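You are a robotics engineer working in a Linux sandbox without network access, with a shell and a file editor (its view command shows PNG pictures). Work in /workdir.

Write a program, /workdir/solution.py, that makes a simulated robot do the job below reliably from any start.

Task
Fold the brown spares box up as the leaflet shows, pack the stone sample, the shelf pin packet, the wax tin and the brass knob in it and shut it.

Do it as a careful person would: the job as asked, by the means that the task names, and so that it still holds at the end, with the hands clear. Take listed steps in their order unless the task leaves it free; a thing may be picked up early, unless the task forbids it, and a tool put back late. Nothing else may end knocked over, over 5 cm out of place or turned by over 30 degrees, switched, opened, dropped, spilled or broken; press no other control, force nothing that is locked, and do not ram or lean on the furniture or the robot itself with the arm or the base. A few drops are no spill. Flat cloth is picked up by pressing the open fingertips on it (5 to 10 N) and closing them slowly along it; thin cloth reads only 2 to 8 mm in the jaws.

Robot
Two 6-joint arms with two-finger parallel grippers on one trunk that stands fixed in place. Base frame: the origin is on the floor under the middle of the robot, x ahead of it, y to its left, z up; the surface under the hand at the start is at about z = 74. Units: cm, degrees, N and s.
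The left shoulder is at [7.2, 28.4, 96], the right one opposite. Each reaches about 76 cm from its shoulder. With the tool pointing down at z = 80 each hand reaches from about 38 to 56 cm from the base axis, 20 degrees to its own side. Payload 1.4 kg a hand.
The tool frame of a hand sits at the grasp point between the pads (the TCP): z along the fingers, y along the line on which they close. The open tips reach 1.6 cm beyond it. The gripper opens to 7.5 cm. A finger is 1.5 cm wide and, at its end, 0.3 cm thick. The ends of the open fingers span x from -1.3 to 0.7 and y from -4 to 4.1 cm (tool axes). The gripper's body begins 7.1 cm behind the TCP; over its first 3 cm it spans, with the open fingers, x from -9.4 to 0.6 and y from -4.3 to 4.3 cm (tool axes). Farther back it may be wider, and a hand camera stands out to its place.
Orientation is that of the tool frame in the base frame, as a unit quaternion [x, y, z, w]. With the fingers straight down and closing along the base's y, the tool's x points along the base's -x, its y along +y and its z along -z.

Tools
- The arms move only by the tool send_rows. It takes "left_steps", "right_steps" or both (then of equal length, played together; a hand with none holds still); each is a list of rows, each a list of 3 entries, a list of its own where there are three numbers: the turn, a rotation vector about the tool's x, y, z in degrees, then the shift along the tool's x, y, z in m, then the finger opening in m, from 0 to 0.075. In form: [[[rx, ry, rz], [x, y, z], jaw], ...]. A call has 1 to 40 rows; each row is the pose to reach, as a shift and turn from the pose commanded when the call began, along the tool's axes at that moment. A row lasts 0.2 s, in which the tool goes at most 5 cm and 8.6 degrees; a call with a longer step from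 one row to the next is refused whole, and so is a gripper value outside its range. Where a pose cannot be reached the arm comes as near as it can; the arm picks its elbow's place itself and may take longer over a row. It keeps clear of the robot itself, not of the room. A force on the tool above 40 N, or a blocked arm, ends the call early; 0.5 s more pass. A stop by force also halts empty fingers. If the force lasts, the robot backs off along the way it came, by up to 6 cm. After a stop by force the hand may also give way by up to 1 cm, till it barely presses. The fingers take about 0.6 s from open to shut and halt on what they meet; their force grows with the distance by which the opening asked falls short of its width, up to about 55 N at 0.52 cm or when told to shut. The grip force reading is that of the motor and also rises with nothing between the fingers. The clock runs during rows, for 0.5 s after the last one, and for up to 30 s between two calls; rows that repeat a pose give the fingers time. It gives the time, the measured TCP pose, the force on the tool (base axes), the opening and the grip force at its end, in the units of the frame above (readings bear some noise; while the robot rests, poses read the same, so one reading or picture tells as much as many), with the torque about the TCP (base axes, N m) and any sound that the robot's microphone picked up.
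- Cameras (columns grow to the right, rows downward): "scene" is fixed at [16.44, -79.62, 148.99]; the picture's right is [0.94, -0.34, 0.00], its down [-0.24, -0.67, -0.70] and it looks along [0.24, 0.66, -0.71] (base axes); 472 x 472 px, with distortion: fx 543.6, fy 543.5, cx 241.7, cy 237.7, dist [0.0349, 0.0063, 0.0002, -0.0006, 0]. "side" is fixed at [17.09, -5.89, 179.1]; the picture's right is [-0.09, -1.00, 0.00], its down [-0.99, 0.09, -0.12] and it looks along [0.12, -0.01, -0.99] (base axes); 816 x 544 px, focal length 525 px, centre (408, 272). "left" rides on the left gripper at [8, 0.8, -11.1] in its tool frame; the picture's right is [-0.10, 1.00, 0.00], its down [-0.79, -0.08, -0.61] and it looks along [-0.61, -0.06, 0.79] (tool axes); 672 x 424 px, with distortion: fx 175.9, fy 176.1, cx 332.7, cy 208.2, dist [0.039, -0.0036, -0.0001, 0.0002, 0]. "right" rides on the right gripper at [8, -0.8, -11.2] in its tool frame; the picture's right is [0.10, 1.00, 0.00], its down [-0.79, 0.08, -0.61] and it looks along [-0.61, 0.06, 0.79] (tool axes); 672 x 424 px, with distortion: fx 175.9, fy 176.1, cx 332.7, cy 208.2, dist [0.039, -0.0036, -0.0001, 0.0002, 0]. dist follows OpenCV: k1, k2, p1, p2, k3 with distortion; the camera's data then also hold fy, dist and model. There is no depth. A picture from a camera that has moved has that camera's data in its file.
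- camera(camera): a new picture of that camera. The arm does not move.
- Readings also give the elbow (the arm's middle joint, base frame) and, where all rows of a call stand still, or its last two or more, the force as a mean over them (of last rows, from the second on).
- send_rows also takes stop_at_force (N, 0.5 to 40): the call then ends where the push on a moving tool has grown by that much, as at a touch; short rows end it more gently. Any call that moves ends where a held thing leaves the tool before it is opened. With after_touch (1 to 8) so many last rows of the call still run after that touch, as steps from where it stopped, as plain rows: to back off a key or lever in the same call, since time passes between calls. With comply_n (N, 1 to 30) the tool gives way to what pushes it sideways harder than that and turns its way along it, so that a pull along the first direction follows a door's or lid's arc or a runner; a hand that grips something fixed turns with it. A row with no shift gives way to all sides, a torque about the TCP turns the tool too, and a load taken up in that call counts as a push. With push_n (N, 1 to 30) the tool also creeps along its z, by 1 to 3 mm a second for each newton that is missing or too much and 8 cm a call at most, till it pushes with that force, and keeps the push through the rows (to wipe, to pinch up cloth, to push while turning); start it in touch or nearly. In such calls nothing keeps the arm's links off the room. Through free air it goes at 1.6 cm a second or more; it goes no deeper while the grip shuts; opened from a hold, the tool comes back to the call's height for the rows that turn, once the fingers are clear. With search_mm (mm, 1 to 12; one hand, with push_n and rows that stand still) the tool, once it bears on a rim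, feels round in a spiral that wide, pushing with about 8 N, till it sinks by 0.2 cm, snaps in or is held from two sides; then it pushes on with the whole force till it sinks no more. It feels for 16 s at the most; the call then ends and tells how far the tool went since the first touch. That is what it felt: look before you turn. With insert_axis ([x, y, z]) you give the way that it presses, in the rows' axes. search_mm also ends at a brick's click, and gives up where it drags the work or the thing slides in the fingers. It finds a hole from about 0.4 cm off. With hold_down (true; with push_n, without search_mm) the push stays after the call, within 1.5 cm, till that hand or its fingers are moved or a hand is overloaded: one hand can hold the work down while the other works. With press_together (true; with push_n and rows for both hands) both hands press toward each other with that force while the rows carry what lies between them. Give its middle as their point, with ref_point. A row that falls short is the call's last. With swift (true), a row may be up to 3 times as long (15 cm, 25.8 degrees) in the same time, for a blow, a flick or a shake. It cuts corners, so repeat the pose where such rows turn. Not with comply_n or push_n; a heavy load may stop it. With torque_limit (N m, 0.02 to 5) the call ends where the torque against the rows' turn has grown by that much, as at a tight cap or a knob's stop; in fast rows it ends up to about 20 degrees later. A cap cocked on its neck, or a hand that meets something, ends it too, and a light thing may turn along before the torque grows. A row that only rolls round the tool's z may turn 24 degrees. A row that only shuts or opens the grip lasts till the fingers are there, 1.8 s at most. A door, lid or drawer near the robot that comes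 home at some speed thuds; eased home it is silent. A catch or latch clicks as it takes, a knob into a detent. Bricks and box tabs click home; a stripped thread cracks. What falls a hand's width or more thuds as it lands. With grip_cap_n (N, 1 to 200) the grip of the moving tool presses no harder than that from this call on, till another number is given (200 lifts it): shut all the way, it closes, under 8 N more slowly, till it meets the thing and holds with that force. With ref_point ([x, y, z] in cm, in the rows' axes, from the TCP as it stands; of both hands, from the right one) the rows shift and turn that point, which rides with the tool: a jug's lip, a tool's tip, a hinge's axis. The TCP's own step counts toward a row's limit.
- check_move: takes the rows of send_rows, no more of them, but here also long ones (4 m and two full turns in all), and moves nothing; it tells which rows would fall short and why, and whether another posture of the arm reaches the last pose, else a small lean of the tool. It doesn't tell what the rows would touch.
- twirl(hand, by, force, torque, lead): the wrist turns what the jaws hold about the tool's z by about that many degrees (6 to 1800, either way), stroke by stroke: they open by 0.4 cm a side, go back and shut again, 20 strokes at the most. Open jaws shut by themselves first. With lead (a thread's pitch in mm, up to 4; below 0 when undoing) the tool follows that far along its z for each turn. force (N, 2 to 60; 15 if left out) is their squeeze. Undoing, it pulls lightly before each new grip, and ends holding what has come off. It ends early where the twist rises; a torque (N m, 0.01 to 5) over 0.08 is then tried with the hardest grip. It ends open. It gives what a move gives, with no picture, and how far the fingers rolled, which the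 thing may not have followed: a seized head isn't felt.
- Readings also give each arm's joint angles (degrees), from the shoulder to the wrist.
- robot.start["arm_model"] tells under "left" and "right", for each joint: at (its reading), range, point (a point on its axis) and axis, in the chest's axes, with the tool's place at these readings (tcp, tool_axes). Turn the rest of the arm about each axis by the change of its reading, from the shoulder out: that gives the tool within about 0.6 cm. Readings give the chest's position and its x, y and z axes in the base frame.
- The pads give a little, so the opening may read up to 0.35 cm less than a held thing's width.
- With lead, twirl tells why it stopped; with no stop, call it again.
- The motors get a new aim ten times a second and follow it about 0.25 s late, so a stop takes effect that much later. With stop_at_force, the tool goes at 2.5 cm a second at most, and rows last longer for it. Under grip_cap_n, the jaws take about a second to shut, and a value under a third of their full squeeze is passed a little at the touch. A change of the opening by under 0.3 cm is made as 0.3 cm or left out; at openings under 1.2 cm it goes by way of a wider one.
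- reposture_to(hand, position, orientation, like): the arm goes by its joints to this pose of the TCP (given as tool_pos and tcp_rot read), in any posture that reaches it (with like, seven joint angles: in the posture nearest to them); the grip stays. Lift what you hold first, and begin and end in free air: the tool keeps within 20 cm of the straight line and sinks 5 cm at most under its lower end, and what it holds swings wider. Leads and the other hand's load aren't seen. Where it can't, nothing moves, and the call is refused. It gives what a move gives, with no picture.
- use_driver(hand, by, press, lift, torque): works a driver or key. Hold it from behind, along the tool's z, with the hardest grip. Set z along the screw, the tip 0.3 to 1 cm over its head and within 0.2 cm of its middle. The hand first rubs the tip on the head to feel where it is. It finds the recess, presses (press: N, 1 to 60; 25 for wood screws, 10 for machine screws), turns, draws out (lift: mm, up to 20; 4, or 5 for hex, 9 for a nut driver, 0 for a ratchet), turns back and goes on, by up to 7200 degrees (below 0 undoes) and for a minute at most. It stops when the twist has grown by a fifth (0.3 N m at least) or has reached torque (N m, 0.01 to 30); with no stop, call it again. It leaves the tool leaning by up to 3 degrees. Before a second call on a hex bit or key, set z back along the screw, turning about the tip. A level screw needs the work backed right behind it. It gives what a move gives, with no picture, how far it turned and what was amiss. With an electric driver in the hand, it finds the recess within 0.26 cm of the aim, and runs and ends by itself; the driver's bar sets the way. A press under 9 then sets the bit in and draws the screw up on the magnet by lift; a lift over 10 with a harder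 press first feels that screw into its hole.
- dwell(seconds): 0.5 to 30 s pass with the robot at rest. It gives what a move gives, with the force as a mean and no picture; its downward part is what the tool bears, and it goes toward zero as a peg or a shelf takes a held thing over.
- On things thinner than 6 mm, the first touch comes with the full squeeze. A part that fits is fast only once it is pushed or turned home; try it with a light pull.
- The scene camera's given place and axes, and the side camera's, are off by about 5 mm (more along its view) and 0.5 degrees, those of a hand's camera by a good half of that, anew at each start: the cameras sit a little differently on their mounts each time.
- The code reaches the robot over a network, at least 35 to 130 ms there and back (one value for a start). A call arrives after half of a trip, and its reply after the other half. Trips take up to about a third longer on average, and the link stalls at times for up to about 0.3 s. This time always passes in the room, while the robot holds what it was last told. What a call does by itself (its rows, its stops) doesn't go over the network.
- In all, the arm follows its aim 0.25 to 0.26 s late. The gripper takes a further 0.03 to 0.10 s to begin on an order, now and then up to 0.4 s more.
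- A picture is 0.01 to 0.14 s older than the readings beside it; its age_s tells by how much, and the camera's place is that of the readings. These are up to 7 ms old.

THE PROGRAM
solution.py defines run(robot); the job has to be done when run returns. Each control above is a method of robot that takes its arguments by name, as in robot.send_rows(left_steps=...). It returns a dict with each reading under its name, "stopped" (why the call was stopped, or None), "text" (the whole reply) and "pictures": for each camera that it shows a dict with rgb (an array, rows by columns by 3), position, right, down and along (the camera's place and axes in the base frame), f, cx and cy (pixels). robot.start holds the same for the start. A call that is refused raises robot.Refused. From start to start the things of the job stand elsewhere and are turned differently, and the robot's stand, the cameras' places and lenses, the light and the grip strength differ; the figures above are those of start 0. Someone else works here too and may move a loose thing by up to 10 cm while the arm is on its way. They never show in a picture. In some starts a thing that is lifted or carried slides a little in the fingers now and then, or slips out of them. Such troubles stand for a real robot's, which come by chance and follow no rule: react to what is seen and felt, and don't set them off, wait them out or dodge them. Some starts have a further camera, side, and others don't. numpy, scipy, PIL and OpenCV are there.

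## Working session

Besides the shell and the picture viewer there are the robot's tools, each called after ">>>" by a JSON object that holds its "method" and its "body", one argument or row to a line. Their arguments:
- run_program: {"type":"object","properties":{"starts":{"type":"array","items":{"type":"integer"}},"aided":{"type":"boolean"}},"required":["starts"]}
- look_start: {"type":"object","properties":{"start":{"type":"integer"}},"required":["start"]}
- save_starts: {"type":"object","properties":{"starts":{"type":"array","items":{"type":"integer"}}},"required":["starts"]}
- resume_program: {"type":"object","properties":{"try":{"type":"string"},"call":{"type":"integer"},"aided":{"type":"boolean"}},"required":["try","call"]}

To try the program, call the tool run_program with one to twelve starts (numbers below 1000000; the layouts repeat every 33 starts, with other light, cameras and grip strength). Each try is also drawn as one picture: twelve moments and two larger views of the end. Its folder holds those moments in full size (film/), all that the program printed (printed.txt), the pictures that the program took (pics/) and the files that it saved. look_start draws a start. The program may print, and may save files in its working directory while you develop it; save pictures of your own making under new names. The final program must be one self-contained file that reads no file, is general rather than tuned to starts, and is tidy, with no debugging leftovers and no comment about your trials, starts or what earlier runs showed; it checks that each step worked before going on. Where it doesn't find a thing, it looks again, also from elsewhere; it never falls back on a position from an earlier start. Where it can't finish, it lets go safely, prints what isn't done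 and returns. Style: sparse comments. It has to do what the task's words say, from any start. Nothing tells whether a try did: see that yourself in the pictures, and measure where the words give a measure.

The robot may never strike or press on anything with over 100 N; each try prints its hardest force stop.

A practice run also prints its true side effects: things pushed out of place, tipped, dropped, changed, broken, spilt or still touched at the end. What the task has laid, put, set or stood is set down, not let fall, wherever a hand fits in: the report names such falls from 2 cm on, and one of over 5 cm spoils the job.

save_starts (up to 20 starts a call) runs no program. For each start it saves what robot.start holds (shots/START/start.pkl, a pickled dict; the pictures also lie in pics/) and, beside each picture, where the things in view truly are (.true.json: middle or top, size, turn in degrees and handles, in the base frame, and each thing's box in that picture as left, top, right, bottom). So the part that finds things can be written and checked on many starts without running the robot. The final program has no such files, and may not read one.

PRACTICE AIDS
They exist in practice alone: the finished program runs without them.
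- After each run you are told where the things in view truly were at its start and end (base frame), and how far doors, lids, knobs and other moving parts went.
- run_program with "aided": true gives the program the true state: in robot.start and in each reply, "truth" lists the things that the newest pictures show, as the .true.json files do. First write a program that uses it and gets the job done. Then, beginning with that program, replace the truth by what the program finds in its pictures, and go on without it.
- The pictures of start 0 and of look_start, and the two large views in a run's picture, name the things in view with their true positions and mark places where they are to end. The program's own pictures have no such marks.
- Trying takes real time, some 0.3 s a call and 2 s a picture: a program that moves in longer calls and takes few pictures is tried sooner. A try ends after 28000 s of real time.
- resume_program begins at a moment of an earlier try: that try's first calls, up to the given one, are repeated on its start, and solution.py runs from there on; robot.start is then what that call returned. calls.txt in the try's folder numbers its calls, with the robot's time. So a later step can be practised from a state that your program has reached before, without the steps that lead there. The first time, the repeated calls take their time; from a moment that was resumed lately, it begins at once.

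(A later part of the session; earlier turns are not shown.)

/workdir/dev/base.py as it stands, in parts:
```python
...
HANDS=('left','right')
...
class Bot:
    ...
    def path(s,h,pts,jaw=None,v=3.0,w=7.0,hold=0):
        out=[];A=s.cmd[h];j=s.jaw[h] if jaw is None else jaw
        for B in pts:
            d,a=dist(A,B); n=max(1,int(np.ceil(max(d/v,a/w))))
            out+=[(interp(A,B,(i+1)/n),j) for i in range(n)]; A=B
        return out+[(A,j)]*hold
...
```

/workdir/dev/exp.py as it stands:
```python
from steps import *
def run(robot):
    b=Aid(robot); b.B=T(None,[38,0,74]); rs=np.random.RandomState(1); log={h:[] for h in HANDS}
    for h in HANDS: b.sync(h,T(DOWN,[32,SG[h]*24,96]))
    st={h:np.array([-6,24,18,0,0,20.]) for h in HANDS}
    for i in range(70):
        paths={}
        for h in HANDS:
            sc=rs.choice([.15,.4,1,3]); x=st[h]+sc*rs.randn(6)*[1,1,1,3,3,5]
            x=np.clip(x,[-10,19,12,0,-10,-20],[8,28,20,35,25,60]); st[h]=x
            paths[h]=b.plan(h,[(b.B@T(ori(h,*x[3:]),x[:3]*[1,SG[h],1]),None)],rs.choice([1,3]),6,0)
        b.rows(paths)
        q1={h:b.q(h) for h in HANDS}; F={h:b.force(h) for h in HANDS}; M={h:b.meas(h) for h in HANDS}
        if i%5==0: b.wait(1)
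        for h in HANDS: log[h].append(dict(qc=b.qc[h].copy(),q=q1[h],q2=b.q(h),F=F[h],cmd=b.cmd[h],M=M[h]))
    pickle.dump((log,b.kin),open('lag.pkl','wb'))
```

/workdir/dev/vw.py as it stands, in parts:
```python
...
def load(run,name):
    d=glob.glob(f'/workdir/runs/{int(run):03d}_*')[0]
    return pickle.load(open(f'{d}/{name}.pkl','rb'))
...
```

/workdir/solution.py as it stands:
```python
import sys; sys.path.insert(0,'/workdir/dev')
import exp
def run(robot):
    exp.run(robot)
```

```bash
cd /workdir; ls -l --time-style=full-iso runs/02[12]*/{lag.pkl,solution.py}; cat > dev/t5.py <<'EOF'
import sys,glob; sys.path.insert(0,'/workdir/dev')
from base import *
for d in sorted(glob.glob('/workdir/runs/02[12]_*')):
    log,kin=pickle.load(open(d+'/lag.pkl','rb'))
    for h in HANDS:
        L=log[h]; qc=np.array([l['qc'] for l in L]); q=np.array([l['q'] for l in L]); q2=np.array([l['q2'] for l in L])
        e=q-qc; dq=np.diff(q,axis=0); print(d[-8:],h,'settle',np.abs(q2-q).max(0),'tip err',np.array([(l['M']-l['cmd'])[:3,3] for l in L]).std(0))
        for j in range(6):
            up=e[1:,j][dq[:,j]>.25]; dn=e[1:,j][dq[:,j]<-.25]
            print('  j',j,'up %.2f+-%.2f dn %.2f+-%.2f'%(up.mean(),up.std(),dn.mean(),dn.std()),len(up),len(dn),'range',e[:,j].min().round(2),e[:,j].max().round(2))
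EOF
python3 dev/t5.py
```

```text
-rw-r--r-- 1 agent agent 89059 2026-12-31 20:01:09.969410680 +0000 runs/021_start11/lag.pkl
-rw-r--r-- 1 agent agent    92 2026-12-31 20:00:20.137491388 +0000 runs/021_start11/solution.py
-rw-r--r-- 1 agent agent 89059 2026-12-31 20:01:08.235931827 +0000 runs/021_start26/lag.pkl
-rw-r--r-- 1 agent agent    92 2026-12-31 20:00:19.513043671 +0000 runs/021_start26/solution.py
_start11 left settle [0.1 0.1 0.2 1.2 0.5 1. ] tip err [0.26 0.17 0.09]
  j 0 up -0.07+-0.06 dn 0.09+-0.11 22 28 range -0.37 0.37
  j 1 up -0.24+-0.22 dn 0.25+-0.18 27 29 range -0.69 0.79
  j 2 up -0.10+-0.23 dn 0.38+-0.24 31 24 range -0.73 1.05
  j 3 up -0.87+-0.59 dn 0.65+-0.40 25 32 range -2.15 2.21
  j 4 up -0.61+-0.26 dn 0.61+-0.15 15 22 range -1.34 1.0
  j 5 up -0.72+-0.27 dn 0.79+-0.34 27 24 range -1.44 1.61
_start11 right settle [0.2 0.3 0.3 0.6 0.5 0.7] tip err [0.28 0.15 0.1 ]
  j 0 up -0.02+-0.10 dn 0.23+-0.17 27 32 range -0.25 0.76
  j 1 up -0.15+-0.17 dn 0.21+-0.19 24 27 range -0.55 0.57
  j 2 up -0.12+-0.22 dn 0.31+-0.19 28 31 range -0.49 0.71
  j 3 up -0.92+-0.36 dn 0.55+-0.65 24 34 range -1.77 1.94
  j 4 up -0.57+-0.23 dn 0.76+-0.46 16 27 range -1.1 2.11
  j 5 up -0.66+-0.35 dn 0.78+-0.58 27 26 range -1.23 2.43
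_start26 left settle [0.1 0.2 0.3 1.2 0.4 0.8] tip err [0.24 0.14 0.08]
  j 0 up -0.02+-0.09 dn 0.09+-0.12 20 31 range -0.2 0.4
  j 1 up -0.28+-0.18 dn 0.30+-0.15 27 29 range -0.6 0.64
  j 2 up -0.18+-0.19 dn 0.41+-0.21 32 24 range -0.53 0.8
  j 3 up -0.88+-0.63 dn 0.70+-0.40 24 32 range -2.33 2.18
  j 4 up -0.47+-0.28 dn 0.51+-0.20 17 23 range -1.13 0.81
  j 5 up -0.69+-0.28 dn 0.81+-0.30 26 25 range -1.25 1.58
_start26 right settle [0.2 0.3 0.5 0.9 0.5 0.6] tip err [0.24 0.17 0.1 ]
  j 0 up -0.05+-0.15 dn 0.09+-0.13 27 32 range -0.28 0.36
  j 1 up -0.19+-0.14 dn 0.21+-0.24 27 25 range -0.44 0.66
  j 2 up -0.18+-0.23 dn 0.20+-0.22 28 32 range -0.81 0.74
  j 3 up -0.69+-0.36 dn 0.77+-0.44 25 30 range -1.47 1.75
  j 4 up -0.68+-0.35 dn 0.68+-0.40 17 25 range -1.67 1.8
  j 5 up -0.60+-0.30 dn 0.64+-0.39 27 26 range -1.07 1.41
```

```bash
cd /workdir && ls dev runs && wc -l dev/*.py
```

```text
dev:
__pycache__
aid.py
arm.py
base.py
cam.py
dry.py
exp.py
flatfit.py
kin.py
model.py
steps.py
t1.py
t2.py
t3.py
t4.py
t5.py
vw.py

runs:
003_start5
004_start5
005_start23
006_start23
007_start23
008_start23
009_start23
010_start23
011_start23
012_start23
013_start23
014_start23
015_start23
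016_start23
017_start23
018_start23
019_start23
020_start23
021_start11
021_start26
   35 dev/aid.py
  108 dev/arm.py
   65 dev/base.py
   28 dev/cam.py
   25 dev/dry.py
   16 dev/exp.py
   42 dev/flatfit.py
   45 dev/kin.py
   52 dev/model.py
   79 dev/steps.py
   24 dev/t1.py
   47 dev/t2.py
   19 dev/t3.py
   38 dev/t4.py
   10 dev/t5.py
   18 dev/vw.py
  651 total
```

```bash
cd /workdir && cat dev/base.py dev/arm.py dev/model.py
```

```text
import numpy as np, time, pickle, json, os
from kin import *
np.set_printoptions(precision=2,suppress=True,linewidth=170)
HANDS=('left','right')
def interp(A,B,f):
    return T(rv(f*logR(B[:3,:3]@A[:3,:3].T))@A[:3,:3],A[:3,3]+f*(B[:3,3]-A[:3,3]))
def dist(A,B):
    return np.linalg.norm(A[:3,3]-B[:3,3]),np.degrees(np.linalg.norm(logR(B[:3,:3]@A[:3,:3].T)))
class Bot:
    def __init__(s,robot):
        s.r=robot; s.last=robot.start; s.log=[]
        am=robot.start.get('arm_model') or pickle.load(open('/workdir/shots/5/start.pkl','rb'))['arm_model']
        s.kin={h:Kin(am[h],np.array(robot.start['chest position'])) for h in HANDS}
        s.cmd={h:s.meas(h) for h in HANDS}; s.jaw={h:round(robot.start[h+'_gripper_width'],1) for h in HANDS}
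        s.n=0; s.truth={}; s.note(robot.start)
        ck=None
    def note(s,r):
        if 'left_tool_pos' in r: s.last=r
        for t in r.get('truth',[]) or []: s.truth[t['name'].replace('brown spares box ','')]=t
        return r
    def meas(s,h): return T(Rot.from_quat(s.last[h+'_tcp_rot']).as_matrix(),s.last[h+'_tool_pos'])
    def q(s,h): return np.array(s.last[h+'_joint angles'])[IDX]
    def force(s,h): return np.array(s.last[h+'_force'])
    def repose(s,h,P):
        s.n+=1
        r=s.note(s.r.reposture_to(hand=h,position=P[:3,3].tolist(),orientation=Rot.from_matrix(P[:3,:3]).as_quat().tolist()))
        s.cmd[h]=P.copy(); return r
    def rows(s,paths,**kw):
        n=max(len(p) for p in paths.values())
        for a in range(0,n,40):
            arg={};end={}
            for h,p in paths.items():
                C=s.cmd[h]; rows=[]
                for i in range(a,min(n,a+40)):
                    P,j=p[min(i,len(p)-1)]; D=inv(C)@P
                    rows.append([np.degrees(logR(D[:3,:3])).tolist(),(D[:3,3]/100).tolist(),float(np.clip(j,0,7.5))/100])
                arg[h+'_steps']=rows; end[h]=(P,j)
            s.n+=1
            r=s.note(s.r.send_rows(**arg,**kw))
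            for h,(P,j) in end.items(): s.cmd[h]=P.copy(); s.jaw[h]=j
            s.log.append(dict(n=s.n,cmd={h:s.cmd[h].copy() for h in HANDS},r={k:v for k,v in r.items() if k!='pictures'}))
            if r['stopped']:
                print('STOP',r['stopped'])
                for h in paths: s.cmd[h]=s.meas(h)
                break
        return r
    def path(s,h,pts,jaw=None,v=3.0,w=7.0,hold=0):
        out=[];A=s.cmd[h];j=s.jaw[h] if jaw is None else jaw
        for B in pts:
            d,a=dist(A,B); n=max(1,int(np.ceil(max(d/v,a/w))))
            out+=[(interp(A,B,(i+1)/n),j) for i in range(n)]; A=B
        return out+[(A,j)]*hold
    def go(s,h,*pts,jaw=None,v=3.0,w=7.0,hold=0,**kw):
        return s.rows({h:s.path(h,pts,jaw,v,w,hold)},**kw)
    def err(s,h,P=None):
        P=s.cmd[h] if P is None else P; M=s.meas(h)
        return M[:3,3]-P[:3,3],np.degrees(logR(M[:3,:3]@P[:3,:3].T))
    def pic(s,c,name=None):
        s.n+=1
        r=s.note(s.r.camera(camera=c)); p=r['pictures'][c]
        if name: pickle.dump(dict(p=p,cam=c,last={k:v for k,v in s.last.items() if k!='pictures'},truth=dict(s.truth)),open(name+'.pkl','wb'))
        return p
    def angles(s):
        return ' '.join(f"{''.join(w[0] for w in n.split()).upper() if len(n.split())>1 else n}:{t['now']:.0f}" for n,t in s.truth.items() if 'now' in t)
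    def save(s): pickle.dump(s.log,open('log.pkl','wb'))
from base import *
from flatfit import *
from scipy.optimize import least_squares
DOWN=Ry(180); TIP=T(None,[0,0,1.6]); SG={'left':1,'right':-1}
def other(h): return 'left' if h=='right' else 'right'
class Cal:
    """x: joint offsets (6), camera shift (3) and turn (3), base shift (3) and yaw."""
    def __init__(s,kin): s.kin=kin; s.x=np.zeros(16); s.obs=[]
    def base(s,x): o=s.kin.pt[0]; return T(None,o+x[12:15])@T(Rz(x[15]))@T(None,-o)
    def mount(s,x): return T(rv(np.radians(x[9:12])),x[6:9])
    def tool(s,q,M,x=None):
        x=s.x if x is None else x
        return s.base(x)@s.kin.fk(q+x[:6])@inv(s.kin.fk(q))@M
    def cam(s,q,M,Tc,x=None):
        x=s.x if x is None else x
        return s.tool(q,M,x)@inv(M)@Tc@s.mount(x)
    def fit(s):
        sd=np.r_[1,1,1,4,4,4,[.25]*3,[.3]*3,[1.5]*3,1]
        def res(x):
            r=[]
            for q,M,Tc,Tt in s.obs:
                P=s.cam(q,M,Tc,x); r+=[(P[:3,3]-Tt[:3,3])/.1,np.degrees(logR(P[:3,:3]@Tt[:3,:3].T))/.25]
            return np.r_[np.concatenate(r),x/sd]
        o=least_squares(res,s.x); s.x=o.x; return o.fun[:-16].reshape(-1,6).std(0)
import functools
from scipy.spatial import cKDTree
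@functools.lru_cache(None)
def grip_pts(jaw):
    P=[]
    for d in np.arange(0,7.01,0.5):
        lo=-min(9.4,0.6+0.85*d+max(0,d-4.5)*2.1)
        for x in np.linspace(lo,0.7,int((0.7-lo)/0.6)+2):
            for sg in (1,-1): P+=[[x,sg*jaw/2,-d],[x,sg*(jaw/2+0.3+0.26*d),-d]]
    n=len(P)
    P+=[[x,y,z] for x in np.linspace(-9.4,.7,9) for y in np.linspace(-4.3,4.3,7) for z in (-8,-10.5)]
    P+=[[-4.4+2.9*np.cos(a),2.9*np.sin(a),z] for a in np.arange(0,6.2,.6) for z in np.arange(-11,-21,-1.5)]
    P+=[[x,0,-14] for x in range(-1,8)]+[[x,y,z] for x,z in ((7,-14),(10,-14),(8.6,-12.4),(8.6,-15.4)) for y in (-2,0,2)]
    return np.array(P),n
class Aid(Bot):
    def __init__(s,robot):
        Bot.__init__(s,robot); s.cal={h:Cal(s.kin[h]) for h in HANDS}; s.B=None; s.at={}; s.off={h:np.zeros(3) for h in HANDS}; s.qc={h:s.q(h) for h in HANDS}
    def boxT(s):
        t=s.truth['brown spares box']; return T(Rz(t['yaw']+90),[*t['centre'][:2],74.0])
    def upd(s):
        B=s.boxT()
        s.B=B
    def now(s,h): return s.cal[h].tool(s.q(h),s.meas(h))@TIP
    def tip(s,h): return (inv(s.B)@s.now(h))[:3,3]
    def calib(s,h,name=None):
        c=Cam(s.pic(h,name)); M=s.meas(h); q=s.q(h); C=s.cal[h]
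        Tt,n,sd=fit_flat(c,s.boxT(),C.cam(q,M,c.T))
        if n>70: C.obs.append((q,M,c.T,Tt)); print('cal',h,n,C.fit()) if len(C.obs)>5 else C.fit()
    def solve(s,h,P,q):
        C=s.cal[h]; k=s.kin[h]; rng=k.rng; k.rng=rng+C.x[:6,None]+[1,-1]
        q,e=k.ik(inv(C.base(C.x))@P@inv(TIP),q+C.x[:6]); k.rng=rng
        return q-C.x[:6],e
    def plan(s,h,way,v,w,hold,js=2):
        A,ja=s.at.get(h,(s.now(h),s.jaw[h])); out=[]; q=s.qc[h]
        for B,jb in way:
            jb=ja if jb is None else jb
            d,a=dist(A,B); n=max(1,int(np.ceil(max(d/v,a/w,abs(jb-ja)/js))))
            for i in range(n):
                P=interp(A,B,(i+1)/n); q,e=s.solve(h,P,q)
                if e>0.05: print('UNREACH',h,(inv(s.B)@P)[:3,3],q,e); raise SystemExit
                W=grip_pts(jb)[0]@P[:3,:3].T+P[:3,3]
                if ((W[:,0]<16)&(W[:,2]<91)&(W[:,2]>83)).any(): print('PLATFORM',h,(inv(s.B)@P)[:3,3],W[:,0].min())
                if W[:,2].min()<73.3: print('TABLE',h,(inv(s.B)@P)[:3,3],W[:,2].min())
                o=other(h); Po,jo=s.at.get(o,(s.now(o),s.jaw[o]))
                gap=cKDTree(grip_pts(jo)[0]@Po[:3,:3].T+Po[:3,3]).query(W)[0].min()
                if gap<2.5: print('NEAR',h,(inv(s.B)@P)[:3,3],round(gap,1))
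                out.append((s.kin[h].fk(q),ja+(jb-ja)*(i+1)/n))
            A,ja=B,jb
        s.at[h]=(A,ja); s.qc[h]=q
        return out+out[-1:]*hold
    def mv(s,h,*way,v=3,w=6,hold=0,js=2,**kw):
        """way: (R, tip point[, jaw]) in the box frame"""
        s.want=s.B@T(way[-1][0],way[-1][1])
        way=[(T(None,s.off[h])@s.B@T(x[0],x[1]),x[2] if len(x)>2 else None) for x in way]
        r=s.rows({h:s.plan(h,way,v,w,hold,js)},**kw)
        e=np.linalg.norm(s.err(h)[0])
        if e>3: print('BIGERR',h,s.err(h)[0],[l for l in r['text'].split('\n') if not l.startswith(('left_','right_','chest','t:')) and 'allow' not in l])
        if 'out of reach' in r['text'] or r['stopped']: print('ABORT',[l for l in r['text'].split('\n') if 'reach' in l]); s.pic('scene','abort'); raise SystemExit
        return r
    def trim(s,h,gain=1.0,lim=2.0):
        o=s.off[h]+gain*(s.want-s.now(h))[:3,3]; s.off[h]=o*min(1,lim/np.linalg.norm(o))
    def sync(s,h,P):
        s.repose(h,P); s.qc[h]=s.q(h); s.at.pop(h,None)
    def F(s,h): return (s.B[:3,:3].T@s.force(h)).round()
    def A(s): return ' '.join(a for a in s.angles().split() if abs(int(a.split(':')[1]))>2 and a.split(':')[0] not in s.hide)
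    hide=()
    def rep(s,h,tag=''):
        t=s.truth['brown spares box']; snd=[l for l in s.last['text'].split('\n') if 'sound' in l or 'click' in l or 'heard' in l]
        print(tag,h[0],s.tip(h).round(1),round(s.last[h+'_gripper_width'],1),s.F(h).astype(int),t['centre'][:2],int(t['yaw']),t['tilt'],'|',s.A(),*snd)
    def wait(s,t): s.n+=1; s.note(s.r.dwell(seconds=t))
    KEYS=('off','cmd','jaw','cal','B','n','at','qc','truth')
    def state(s,name): pickle.dump({k:getattr(s,k) for k in s.KEYS},open(name+'.st','wb')); print('STATE',name,'call',s.n)
    def restore(s,run,name):
        import glob
        s.__dict__.update(pickle.load(open(glob.glob(f'/workdir/runs/{run:03d}_*')[0]+f'/{name}.st','rb')))
        s.kin={h:s.cal[h].kin for h in HANDS}; s.note(s.r.start)
def ang(b,n): return b.truth.get(n,{}).get('now',np.nan)
def ori(h,roll=0,pitch=0,yaw=0):
    """roll: wrist leans to the hand's own side; pitch: wrist leans to the robot; yaw: body swings inward"""
    g=SG[h]; return Rx(-g*roll)@Ry(-pitch)@Rz(-g*yaw)@DOWN
def finger(h,R,p,jaw,which):
    """waypoint putting the inner face's tip of the finger on the hand's own side (which=1) or the far side (-1) at p"""
    return (R,np.array(p,float)-R@[0,which*SG[h]*jaw/2,0],jaw)
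cs=lambda a:np.cos(np.radians(a)); sn=lambda a:np.sin(np.radians(a))
import numpy as np
from kin import *
# box frame: origin under the floor's middle, X from the front wall to the lid, Y across (+Y = 'L'), Z up
TH=0.16
def mir(p): return [(x,-y) for x,y in p][::-1]
def sym(p): return list(p)+mir(p)
_side=[(-6.75,10.1),(6.75,10.1),(6.75,15.3),(-6.75,15.3)]
_fe=[(-6.75,10.4),(-6.75,15.15),(-10.7,15.15),(-12.6,14.2),(-12.6,10.4)]
_be=[(6.75,10.4),(12.45,10.4),(12.45,14.2),(10.55,15.15),(6.75,15.15)]
_wing=[(12.7,9.75),(24.85,9.75),(23.2,14.2),(17.6,14.2),(15.9,13.35),(14.4,12.35),(13.3,11.25),(12.85,10.5)]
# name: parent, outline, hinge point, hinge axis
PANELS={
 'floor':(None,sym([(6.95,10.1),(-6.95,10.1)]),None,None),
 'sL':('floor',_side,(0,10.1),(1,0)),
 'sR':('floor',mir(_side),(0,-10.1),(-1,0)),
 'feL':('sL',_fe,(-6.75,12),(0,1)),
 'feR':('sR',mir(_fe),(-6.75,-12),(0,1)),
 'beL':('sL',_be,(6.75,12),(0,-1)),
 'beR':('sR',mir(_be),(6.75,-12),(0,-1)),
 'front':('floor',sym([(-6.95,10.1),(-12.2,10.1)]),(-6.95,0),(0,1)),
 'top':('front',sym([(-12.2,9.9),(-12.7,9.9)]),(-12.2,0),(0,1)),
 'inner':('top',sym([(-12.7,9.9),(-17.7,9.6)]),(-12.7,0),(0,1)),
 'back':('floor',sym([(12.2,10.1),(6.95,10.1)]),(6.95,0),(0,-1)),
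 'lid':('back',sym([(25.4,9.75),(12.2,9.75)]),(12.2,0),(0,-1)),
 'wL':('lid',_wing,(18,9.75),(1,0)),
 'wR':('lid',mir(_wing),(18,-9.75),(-1,0)),
 'flap':('lid',sym([(29.85,8.1),(25.4,9.25)]),(25.4,0),(0,-1)),
}
def frames(ang):
    F={}
    for n,(par,_,pt,ax) in PANELS.items():
        if par is None: F[n]=np.eye(4); continue
        R=rv(np.radians(ang.get(n,0))*np.array([*ax,0.])); p=np.array([*pt,TH/2])
        F[n]=F[par]@T(R,p-R@p)
    return F
def on_hinge(a,b):
    for n,(par,poly,pt,ax) in PANELS.items():
        if par is None: continue
        nrm=np.array([ax[1],-ax[0]])
        if abs((a-pt)@nrm)<0.02 and abs((b-pt)@nrm)<0.02:
            t=np.array(poly)@ax; m=(a+b)/2@ax
            if t.min()<m<t.max(): return n
def edge_points(step=0.7):
    out=[]
    for n,(par,poly,_,_) in PANELS.items():
        P=np.array(poly,float)
        for a,b in zip(P,np.roll(P,-1,0)):
            L=np.linalg.norm(b-a); d=(b-a)/L; k=max(1,int(L/step))
            for i in range(k):
                p=a+(b-a)*(i+.5)/k
                out.append((n,p,np.array([d[1],-d[0]]),on_hinge(p-.01*d,p+.01*d)))
    return out
```

```bash
cd /workdir && cat dev/steps.py dev/kin.py dev/cam.py dev/flatfit.py
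```

```text
from arm import *
NAME={'left':'left','right':'right'}
def calibrate(b):
    b.upd()
    for h in HANDS: b.sync(h,T(DOWN,[30,SG[h]*24,96]))
    for h in HANDS:
        g=SG[h]
        for R,p in ((ori(h,10,0,0),(-6,12,16)),(ori(h,45,-10,0),(-4,12,8)),(ori(h,20,10,45),(0,4,12)),(ori(h,0,0,90),(-4,0,10)),(ori(h,0,10,0),(3,2,10)),(ori(h,30,0,-20),(-5,8,10))):
            b.mv(h,(R,np.array(p)*[1,g,1],7.5),hold=1); b.calib(h)
        b.mv(h,(ori(h),(-5,g*22,14),0))
def hold(b,h,R,p,z=-0.6):
    b.mv(h,(R,(*p,9),0)); b.mv(h,(R,(*p,1)),(R,(*p,z)),v=2)
def release(b,h,up=10):
    P=inv(b.B)@b.at[h][0]; b.mv(h,(P[:3,:3],[*P[:2,3],up]))
def side(b,h,top=140):
    g=SG[h]; R=ori(h,55); o=other(h); n=h+' side'
    hold(b,o,ori(o,15),(0,-g*3),-0.8); b.upd()
    f=lambda y,z,R=R:finger(h,R,(0,g*y,z),4,1)
    arc=lambda r,a0,a1:[f(10.1+r*cs(a),r*sn(a)) for a in np.linspace(a0,a1,int(abs(a1-a0)/8)+2)]
    b.mv(h,f(16.3,6),f(16.1,1)); b.mv(h,f(16,-0.25),f(14.2,-0.25),v=1); b.rep(h,'edge')
    b.mv(h,*arc(4.5,8,65),v=1); b.rep(h,'lift'); b.upd()
    b.mv(h,f(16.5,4.5),f(17,0.6),f(14,0.6),*arc(4,15,top-8))
    for i in range(2): b.upd(); b.trim(h); b.mv(h,arc(4,0,top-4)[-1],hold=1); b.rep(h,'over')
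    b.wait(8); b.off[h]*=0
    b.mv(h,*arc(4,130,60),f(16,9)); b.rep(h,'rest')
    release(b,o)
LR={'left':'L','right':'R'}
def grasp(z,wide,p):
    z=np.array(z,float); z/=np.linalg.norm(z); x=-np.array(wide,float); x-=z*(x@z); x/=np.linalg.norm(x)
    return T(np.c_[x,np.cross(z,x),z],p)
def on(panel,G,jaw=None,back=0,**ang):
    P=frames(ang)[panel]@G@T(None,[0,0,-back]); return (P[:3,:3],P[:3,3],jaw)
def grab_side(b,h,x=-1,s=84):
    g=SG[h]; n='s'+LR[h]; G=grasp((0,-g,0),(1,0,0),(x,g*12.8,.08)); a={n:s}
    b.mv(h,on(n,G,4,7,**a)); b.mv(h,on(n,G,4,**a),on(n,G,0,**a),hold=3,v=2,grip_cap_n=20); b.rep(h,'grab')
def let_go(b,h,jaw=3,up=7):
    P=inv(b.B)@b.at[h][0]; Q=P@T(None,[0,0,-up]); b.mv(h,(P[:3,:3],P[:3,3],jaw),(P[:3,:3],P[:3,3],jaw),(Q[:3,:3],Q[:3,3],jaw))
def ear(b,h,e,a0,top,wait):
    g=SG[h]; n=('fe' if e<0 else 'be')+LR[h]; G=grasp((0,-g,0),(e,0,0),(e*9.4,g*13.3,.08))
    f=lambda a,j=None,back=0:on(n,G,j,back,**{n:a,'s'+LR[h]:84})
    if e<0:
        R,p,_=f(90,4,8); b.mv(h,(R,p,4))
    b.mv(h,f(a0,5,6)); b.mv(h,f(a0,5),f(a0,0),hold=3,v=2,grip_cap_n=20); b.rep(h,'grip')
    b.mv(h,*[f(a) for a in np.linspace(a0,top,int((top-a0)/7.5)+1)[1:]],w=8); b.rep(h,'top'); b.wait(wait)
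    b.mv(h,*[f(a) for a in np.linspace(top,.58*top,9)[1:]],w=8); let_go(b,h,2.5); b.rep(h,'rest')
def about(R,p): p=np.array(p,float); return T(R,p-R@p)
def side_pose(h,x,s,D=np.eye(4),pitch=0,jaw=0,back=0):
    g=SG[h]; n='s'+LR[h]; P=D@frames({n:s})[n]@grasp((sn(pitch),-g*cs(pitch),0),(1,0,0),(x,g*12.6,.08))@T(None,[0,0,-back]); return (P[:3,:3],P[:3,3],jaw)
def tool_pitch(b,h): z=(inv(b.B)@b.now(h))[:3,2]; return round(np.degrees(np.arctan2(z[0],-z[2])),1)
def front(b,o,top=55):
    f=lambda a=0,**k:side_pose(o,0,81,T(None,[a/8,0,min(a/25,1)])@about(Ry(-a),(-6.95,0,0)),-12,**k)
    b.mv(o,f(jaw=4,back=7)); b.mv(o,f(jaw=4),f(),hold=3,v=2,grip_cap_n=200); b.upd()
    b.mv(o,*[f(a) for a in np.linspace(5,top,11)]); b.wait(4); b.rep(o,'tip')
    b.mv(o,*[f(a) for a in np.linspace(top,3,11)]); b.mv(o,f(3,jaw=3),hold=2); b.upd()
    b.mv(o,side_pose(o,0,81,jaw=3),side_pose(o,0,81),hold=3,grip_cap_n=40); b.mv(o,side_pose(o,0,81,back=-.6)); b.upd(); b.rep(o,'held')
    b.state('front')
def roll(b,h):
    g=SG[h]; o=other(h); b.hide=('LBE','RBE')
    def f(x,z,jaw,which,pitch=0,y=4):
        """which: +1 far finger's tip at (x,z), -1 near finger's"""
        return (ori(h,14,pitch,90),np.array([x,g*y,z])-which*jaw/2*np.array([cs(pitch),0,sn(pitch)]),jaw)
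    near=lambda x,z,p=0:f(x,z,7.4,-1,p,np.interp(x,[-12,-5],[2.5,4]))
    b.mv(h,(near(0,0)[0],(-10,g*12,13),7.4),near(-18.3,9),near(-18.3,1.8)); b.rep(h,'behind')
    up=lambda a:near(-6.95-10.4*cs(a),10.6*sn(a)-1.3)
    b.mv(h,*[up(a) for a in range(18,91,8)],v=1.5); b.trim(h); b.rep(h,'vertical')
    b.mv(o,side_pose(o,0,89,back=-.6)); b.upd()
    for a,r in ((20,4.1),(40,4),(60,3.7),(78,3.3)):
        x,z=-6.8+r*sn(a),5.5+r*cs(a)
        b.mv(h,near(x,z,a/3),v=1); b.trim(h,.7); b.upd(); b.rep(h,f'a{a}')
    b.mv(h,f(x,z,1.3,-1,26),js=.4,grip_cap_n=200); b.rep(h,'shut'); b.pic(h,'f1'); b.state('over')
    far=lambda a,xo,p,r=3.9,c=-7.1:f(c+r*sn(a),5.45+r*cs(a),min(7.4,(c+r*sn(a)-xo)/cs(p)),1,p)
    b.off[h][:2]=0
    b.mv(h,far(78,-4.3,6,4.2),v=1,js=.4); b.rep(h,'land')
    b.mv(h,far(78,-8.6,6),v=1,js=.4); b.trim(h,.7); b.upd(); b.rep(h,'back'); b.pic(h,'f2')
    for a,xo,p in ((90,-8.3,8),(102,-7.7,8),(115,-7.2,4),(135,-7.05,0),(155,-7,0)):
        b.mv(h,far(a,xo,p),v=1,js=.4); b.trim(h,.5,1); b.upd(); b.rep(h,f'b{a}')
        if a==115: b.pic(h,'f3')
    b.mv(h,f(-6.7,1.6,0,1),hold=3,grip_cap_n=30); b.rep(h,'pinch'); print([l for l in b.last['text'].split('\n') if not l.startswith(('left','right','chest'))])
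    b.off[h]*=0; let_go(b,h,3,9); b.rep(h,'free')
import numpy as np
from scipy.spatial.transform import Rotation as Rot

def rv(v):
    v=np.asarray(v,float); a=np.linalg.norm(v)
    if a<1e-12: return np.eye(3)
    k=v/a; K=np.array([[0,-k[2],k[1]],[k[2],0,-k[0]],[-k[1],k[0],0]])
    return np.eye(3)+np.sin(a)*K+(1-np.cos(a))*K@K
def logR(R): return Rot.from_matrix(R).as_rotvec()
def T(R=None,p=(0,0,0)):
    M=np.eye(4)
    if R is not None: M[:3,:3]=R
    M[:3,3]=p; return M
def Rx(d): return rv([np.radians(d),0,0])
def Ry(d): return rv([0,np.radians(d),0])
def Rz(d): return rv([0,0,np.radians(d)])
inv=np.linalg.inv
IDX=[0,1,3,4,5,6]
class Kin:
    def __init__(s,m,chest):
        s.at=np.array(m['at'])[IDX]; s.rng=np.array(m['range'])[IDX]
        s.pt=np.array(m['point'])[IDX]+chest; ax=np.array(m['axis'])[IDX]; s.ax=ax/np.linalg.norm(ax,axis=1)[:,None]
        R=np.array(m['tool_axes']).T; u,_,vt=np.linalg.svd(R)
        s.M=T(u@vt,np.array(m['tcp'])+chest)
    def fk(s,q,full=False):
        A=np.eye(4); ax=[];pt=[];As=[]
        for i in range(6):
            ax.append(A[:3,:3]@s.ax[i]); pt.append(A[:3,:3]@s.pt[i]+A[:3,3])
            R=rv(s.ax[i]*np.radians(q[i]-s.at[i])); A=A@T(R,s.pt[i]-R@s.pt[i]); As.append(A)
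        P=A@s.M
        if not full: return P
        ax=np.array(ax);pt=np.array(pt)
        J=np.vstack([np.cross(ax,P[:3,3]-pt).T,ax.T])
        return P,J,pt
    def ik(s,P,q0,n=40):
        q=np.array(q0,float)
        for i in range(n):
            C,J,_=s.fk(q,True)
            e=np.r_[P[:3,3]-C[:3,3],15*logR(P[:3,:3]@C[:3,:3].T)]
            if np.linalg.norm(e)<0.01: break
            J=J.copy();J[3:]*=15
            d=np.linalg.solve(J.T@J+1.0*np.eye(6),J.T@e)
            d*=min(1,0.4/np.abs(d).max())
            q=np.clip(q+np.degrees(d),s.rng[:,0],s.rng[:,1])
        return q,np.linalg.norm(e)
import numpy as np,cv2
class Cam:
    def __init__(s,p):
        s.img=p.get('rgb'); s.f=p['f']; s.fy=p.get('fy',p['f']); s.cx=p['cx']; s.cy=p['cy']
        s.dist=np.array(p.get('dist',[0,0,0,0,0]),float)
        R=np.array([p['right'],p['down'],p['along']],float).T; u,_,vt=np.linalg.svd(R)
        s.T=np.eye(4); s.T[:3,:3]=u@vt; s.T[:3,3]=p['position']
    def pix(s,c):
        z=np.maximum(c[...,2],1e-3); x=c[...,0]/z; y=c[...,1]/z
        k1,k2,p1,p2,k3=s.dist; r2=np.minimum(x*x+y*y,7.0); g=1+r2*(k1+r2*(k2+r2*k3))
        return np.stack([s.f*(x*g+2*p1*x*y+p2*(r2+2*x*x))+s.cx,s.fy*(y*g+p1*(r2+2*y*y)+2*p2*x*y)+s.cy],-1)
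    def proj(s,X,Tc=None):
        Tc=s.T if Tc is None else Tc
        return s.pix((np.asarray(X,float)-Tc[:3,3])@Tc[:3,:3])
    def rays(s,uv):
        uv=np.asarray(uv,float); xd=(uv[...,0]-s.cx)/s.f; yd=(uv[...,1]-s.cy)/s.fy; x=xd.copy();y=yd.copy()
        k1,k2,p1,p2,k3=s.dist
        for _ in range(8):
            r2=x*x+y*y; g=1+r2*(k1+r2*(k2+r2*k3))
            x,y=(xd-2*p1*x*y-p2*(r2+2*x*x))/g,(yd-p1*(r2+2*y*y)-2*p2*x*y)/g
        return np.stack([x,y,np.ones_like(x)],-1)
    def ground(s,uv,z,Tc=None):
        Tc=s.T if Tc is None else Tc
        d=s.rays(uv)@Tc[:3,:3].T
        return Tc[:3,3]+d*((z-Tc[2,3])/d[...,2:3])
    def sample(s,X,Tc=None):
        uv=s.proj(X,Tc).astype(np.float32)
        return cv2.remap(s.img,uv[...,0],uv[...,1],cv2.INTER_CUBIC)
from model import *
from cam import *
EP=edge_points()
def _outer():
    pts=[]
    for n,p,nr,h in EP:
        if h and (h==n or PANELS[h][0]==n): continue
        q=p+0.45*nr
        if any(cv2.pointPolygonTest(np.array(P[1],np.float32),(float(q[0]),float(q[1])),False)>=0 for P in PANELS.values()): continue
        pts.append([*p,*nr])
    return np.array(pts)
OUT=_outer()
def brown(img):
    im=cv2.GaussianBlur(img.astype(np.float32),(0,0),0.7)+3
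    return np.log(im[...,0]/im[...,1])+0.3*np.log(im[...,1]/im[...,2]),im
def fit_flat(cam,B,Tc,rng=(24,16,10,6,4,3),dbg=None):
    f,im=brown(cam.img); H,W=f.shape; lum=im.mean(2)
    X=np.c_[OUT[:,:2],np.full(len(OUT),TH*0.6)]@B[:3,:3].T+B[:3,3]; N=np.c_[OUT[:,2:],0*OUT[:,0]]@B[:3,:3].T
    Tn=np.cross([0,0,1],N); T0=Tc.copy()
    for r in rng:
        u=cam.proj(X,Tc); t=cam.proj(X+0.1*Tn,Tc)-u; t/=np.linalg.norm(t,axis=1)[:,None]+1e-9
        n=np.c_[t[:,1],-t[:,0]]; n*=np.sign(((cam.proj(X+0.1*N,Tc)-u)*n).sum(1))[:,None]
        ok=(((X-Tc[:3,3])@Tc[:3,2])>1)&(u[:,0]>4)&(u[:,0]<W-4)&(u[:,1]>4)&(u[:,1]<H-4)
        k=np.arange(-r-3,r+3.01,0.5); S=(u[:,None]+k[None,:,None]*n[:,None]).astype(np.float32)
        pf=cv2.remap(f,S[...,0],S[...,1],cv2.INTER_LINEAR,borderMode=cv2.BORDER_REPLICATE); pl=cv2.remap(lum,S[...,0],S[...,1],cv2.INTER_LINEAR,borderMode=cv2.BORDER_REPLICATE)
        g=(pf[:,:-8]-pf[:,8:])*(pl[:,8:]>pl[:,:-8]*0.95)*(pl[:,:-8]>35)*(pf[:,:-8]>0.25); kk=k[4:-4]
        g=g*np.exp(-0.5*(kk/(r*1.2))**2); j=g.argmax(1); gm=g[np.arange(len(g)),j]; ok&=gm>0.1
        w=np.clip(g-0.7*gm[:,None],0,None)*(np.abs(kk[None]-kk[j][:,None])<3); d=(w*kk).sum(1)/(w.sum(1)+1e-9)
        tgt=u+d[:,None]*n
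        for it in range(4):
            u1=cam.proj(X,Tc); e=((tgt-u1)*n).sum(1)
            J=np.zeros((len(X),6))
            for i in range(6):
                dd=np.zeros(6);dd[i]=1e-3; J[:,i]=((cam.proj(X,T(rv(dd[3:])@Tc[:3,:3],Tc[:3,3]+dd[:3]))-u1)*n).sum(1)/1e-3
            w=ok/(1+(e/(r/4))**2)**2/(r/4)**2
            pr=np.r_[np.ones(3)/1.5**2,np.ones(3)/0.08**2]; x=np.r_[Tc[:3,3]-T0[:3,3],logR(Tc[:3,:3]@T0[:3,:3].T)]
            dd=np.linalg.solve((J.T*w)@J+np.diag(pr),(J.T*w)@e-pr*x); Tc=T(rv(dd[3:])@Tc[:3,:3],Tc[:3,3]+dd[:3])
    good=ok&(np.abs(e)<1.2)
    if dbg is not None:
        for p,o in zip(cam.proj(X,Tc),good):
            if abs(p).max()<2000: cv2.circle(dbg,(int(p[0]*16+8),int(p[1]*16+8)),16,(0,255,0) if o else (0,0,255),-1,cv2.LINE_AA,4)
    return Tc,good.sum(),e[good].std() if good.any() else 9
```

```bash
cd /workdir && ls runs/020_start23 runs/020_start23/pics runs/020_start23/film v; cat dev/vw.py; cat dev/dry.py; cat last.sh; cat runs/020_start23/printed.txt
```

```text
runs/020_start23:
calls.txt
e1.pkl
e2.pkl
e3.pkl
e4.pkl
f1.pkl
f2.pkl
f3.pkl
film
film.png
over.st
pics
printed.txt
rolled.st
solution.py

runs/020_start23/film:
00_37s.png
01_49s.png
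02_71s.png
03_84s.png
04_102s.png
05_125s.png
06_143s.png
07_172s.png
08_196s.png
09_219s.png
10_259s.png
11_272s.png

runs/020_start23/pics:
135_left.json
135_left.png
139_left.json
139_left.png
143_left.json
143_left.png
149_side.json
149_side.png
150_left.json
150_left.png
151_right.json
151_right.png
152_scene.json
152_scene.png

v:
a.png
all_scene0.png
all_scene1.png
all_side0.png
all_side1.png
b.png
blank.npy
s0_left.png
s0_right.png
s0_scene.png
s0_side.png
import pickle,sys,cv2,numpy as np,glob
def load(run,name):
    d=glob.glob(f'/workdir/runs/{int(run):03d}_*')[0]
    return pickle.load(open(f'{d}/{name}.pkl','rb'))
def img(run,name): return np.ascontiguousarray(load(run,name)['p']['rgb'][:,:,::-1])
def sheet(ims,cols,out='/workdir/v/a.png',scale=1):
    h=max(i.shape[0] for i in ims);w=max(i.shape[1] for i in ims)
    ims=[cv2.copyMakeBorder(i,0,h-i.shape[0],0,w-i.shape[1],0) for i in ims]
    while len(ims)%cols: ims.append(np.zeros_like(ims[0]))
    S=np.vstack([np.hstack(ims[i:i+cols]) for i in range(0,len(ims),cols)])
    if scale!=1: S=cv2.resize(S,None,fx=scale,fy=scale,interpolation=cv2.INTER_CUBIC if scale>1 else cv2.INTER_AREA)
    cv2.imwrite(out,S)
if __name__=='__main__':
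    run=sys.argv[1];cols=int(sys.argv[2]);scale=float(sys.argv[3])
    ims=[]
    for n in sys.argv[4:]:
        im=img(run,n); cv2.putText(im,n,(5,20),0,0.6,(0,255,255),2); ims.append(im)
    sheet(ims,cols,scale=scale)
# dry run of exp.run on an ideal robot: checks reach only
import sys,pickle,numpy as np
sys.path.insert(0,'/workdir/dev')
import arm,base
from kin import *
class Fake:
    def __init__(s): s.start=pickle.load(open('/workdir/shots/23/start.pkl','rb'))
def patch():
    A=arm.Aid
    def rows(s,paths,**kw):
        s.t=getattr(s,'t',0)+0.2*max(len(p) for p in paths.values())+.5
        for h,p in paths.items():
            C=s.cmd[h]
            for P,j in p:
                d,a=base.dist(C,P); C=P
                if d>5 or a>8.6: print('STEP',h,d,a)
            s.cmd[h]=P; s.jaw[h]=j
        return dict(stopped=None,text='')
    A.rows=rows; A.meas=lambda s,h:s.cmd[h] if hasattr(s,'cmd') else T(Rot.from_quat(s.last[h+'_tcp_rot']).as_matrix(),s.last[h+'_tool_pos'])
    A.q=lambda s,h:s.qc[h] if hasattr(s,'qc') else np.array(s.last[h+'_joint angles'])[IDX]
    A.rep=lambda s,h,tag='':print(tag,h,s.qc[h].round(),end='\n') if '-v' in sys.argv else None
    A.pic=lambda *a,**k:None; A.wait=lambda *a:None; A.state=lambda *a:None
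patch()
import exp
exp.run(Fake()); print('dry ok')
#!/bin/bash
d=$(ls -d /workdir/runs/* | tail -1); echo $d; cat $d/printed.txt
behind l [-14.9   2.7   2. ] 7.4 [-1  1  2] [39.6, 2.6] -88 0 | LS:81 LFE:80 FW:19 RS:81 RFE:81
vertical l [-3.4  3.4  9.4] 7.4 [-4  1 -1] [39.8, 2.7] -89 0 | LS:78 LFE:88 FW:81 WT:6 IW:6 RS:81 RFE:88
a20 l [-2.5  4.   9.5] 7.4 [ 2 -3  0] [39.9, 2.9] -89 0 | LS:78 LFE:90 FW:89 WT:6 IW:5 RS:88 RFE:90
a40 l [-1.5  4.2  9.2] 7.5 [ 1 -1  2] [39.9, 2.9] -89 0 | LS:78 LFE:93 FW:91 WT:14 IW:12 RS:88 RFE:90
a60 l [-0.4  4.3  8.5] 7.5 [-1  0  2] [40.0, 2.8] -89 0 | LS:79 LFE:99 FW:91 WT:40 IW:14 RS:88 RFE:90
a78 l [-0.   4.3  7.7] 7.4 [-1 -1  2] [40.1, 2.8] -89 0 | LS:85 LFE:103 FW:91 WT:66 IW:14 RS:88 RFE:92
shut l [-1.5  3.7  7.1] 1.3 [ 2 -1  0] [40.1, 2.8] -89 0 | LS:86 LFE:95 FW:88 WT:69 IW:10 RS:88 RFE:89
STATE over call 103
land l [-2.6  3.7  7.2] 1.3 [-2  1  2] [40.1, 2.8] -89 0 | LS:85 LFE:89 FW:82 WT:68 IW:9 RS:88 RFE:89
back l [-6.   4.   6.4] 5.3 [ 3 -1  0] [40.1, 2.8] -89 0 | LS:82 LFE:82 FW:47 WT:78 IW:8 RS:88 RFE:86
b90 l [-6.1  4.1  5.4] 5.0 [0 1 3] [40.1, 2.8] -89 0 | LS:82 LFE:82 FW:42 WT:98 IW:8 RS:88 RFE:85
b102 l [-6.5  4.2  4.6] 4.5 [-5  1 11] [40.1, 2.8] -89 0 | LS:86 LFE:88 FW:35 WT:110 IW:6 RS:88 RFE:85
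b115 l [-7.4  4.3  3.6] 3.7 [-8  1  8] [40.3, 2.7] -90 0 | LS:89 LFE:89 FW:23 WT:118 IW:6 RS:89 RFE:89
b135 l [-7.2  4.1  2.7] 2.8 [-7  1  4] [40.7, 2.6] -92 0 | LS:91 LFE:95 FW:16 WT:136 IW:7 RS:89 RFE:94
b155 l [-6.9  4.1  2.1] 1.6 [-4  0  4] [40.7, 2.6] -92 0 | LS:92 LFE:93 FW:6 WT:148 IW:8 RS:89 RFE:93
pinch l [-6.7  4.   1.9] 0.5 [-2  0 14] [40.6, 2.6] -92 0 | LS:91 LFE:91 WT:152 IW:8 RS:89 RFE:92
['t: 266.9']
NEAR left [-5.72  3.85  1.48] 2.5
NEAR left [-5.72  3.85  1.48] 2.5
NEAR left [-5.72  3.85  1.48] 2.5
free l [-5.7  5.9 10. ] 3.0 [ 0  0 -2] [40.3, 2.7] -90 0 | LS:80 LFE:82 FW:23 WT:86 RS:88 RFE:82
end r [ -0.1 -10.    8.6] 4.0 [ 0  1 -1] [40.3, 2.8] -90 0 | LS:80 LFE:82 FW:23 WT:86 RS:82 RFE:82
STATE rolled call 119
```

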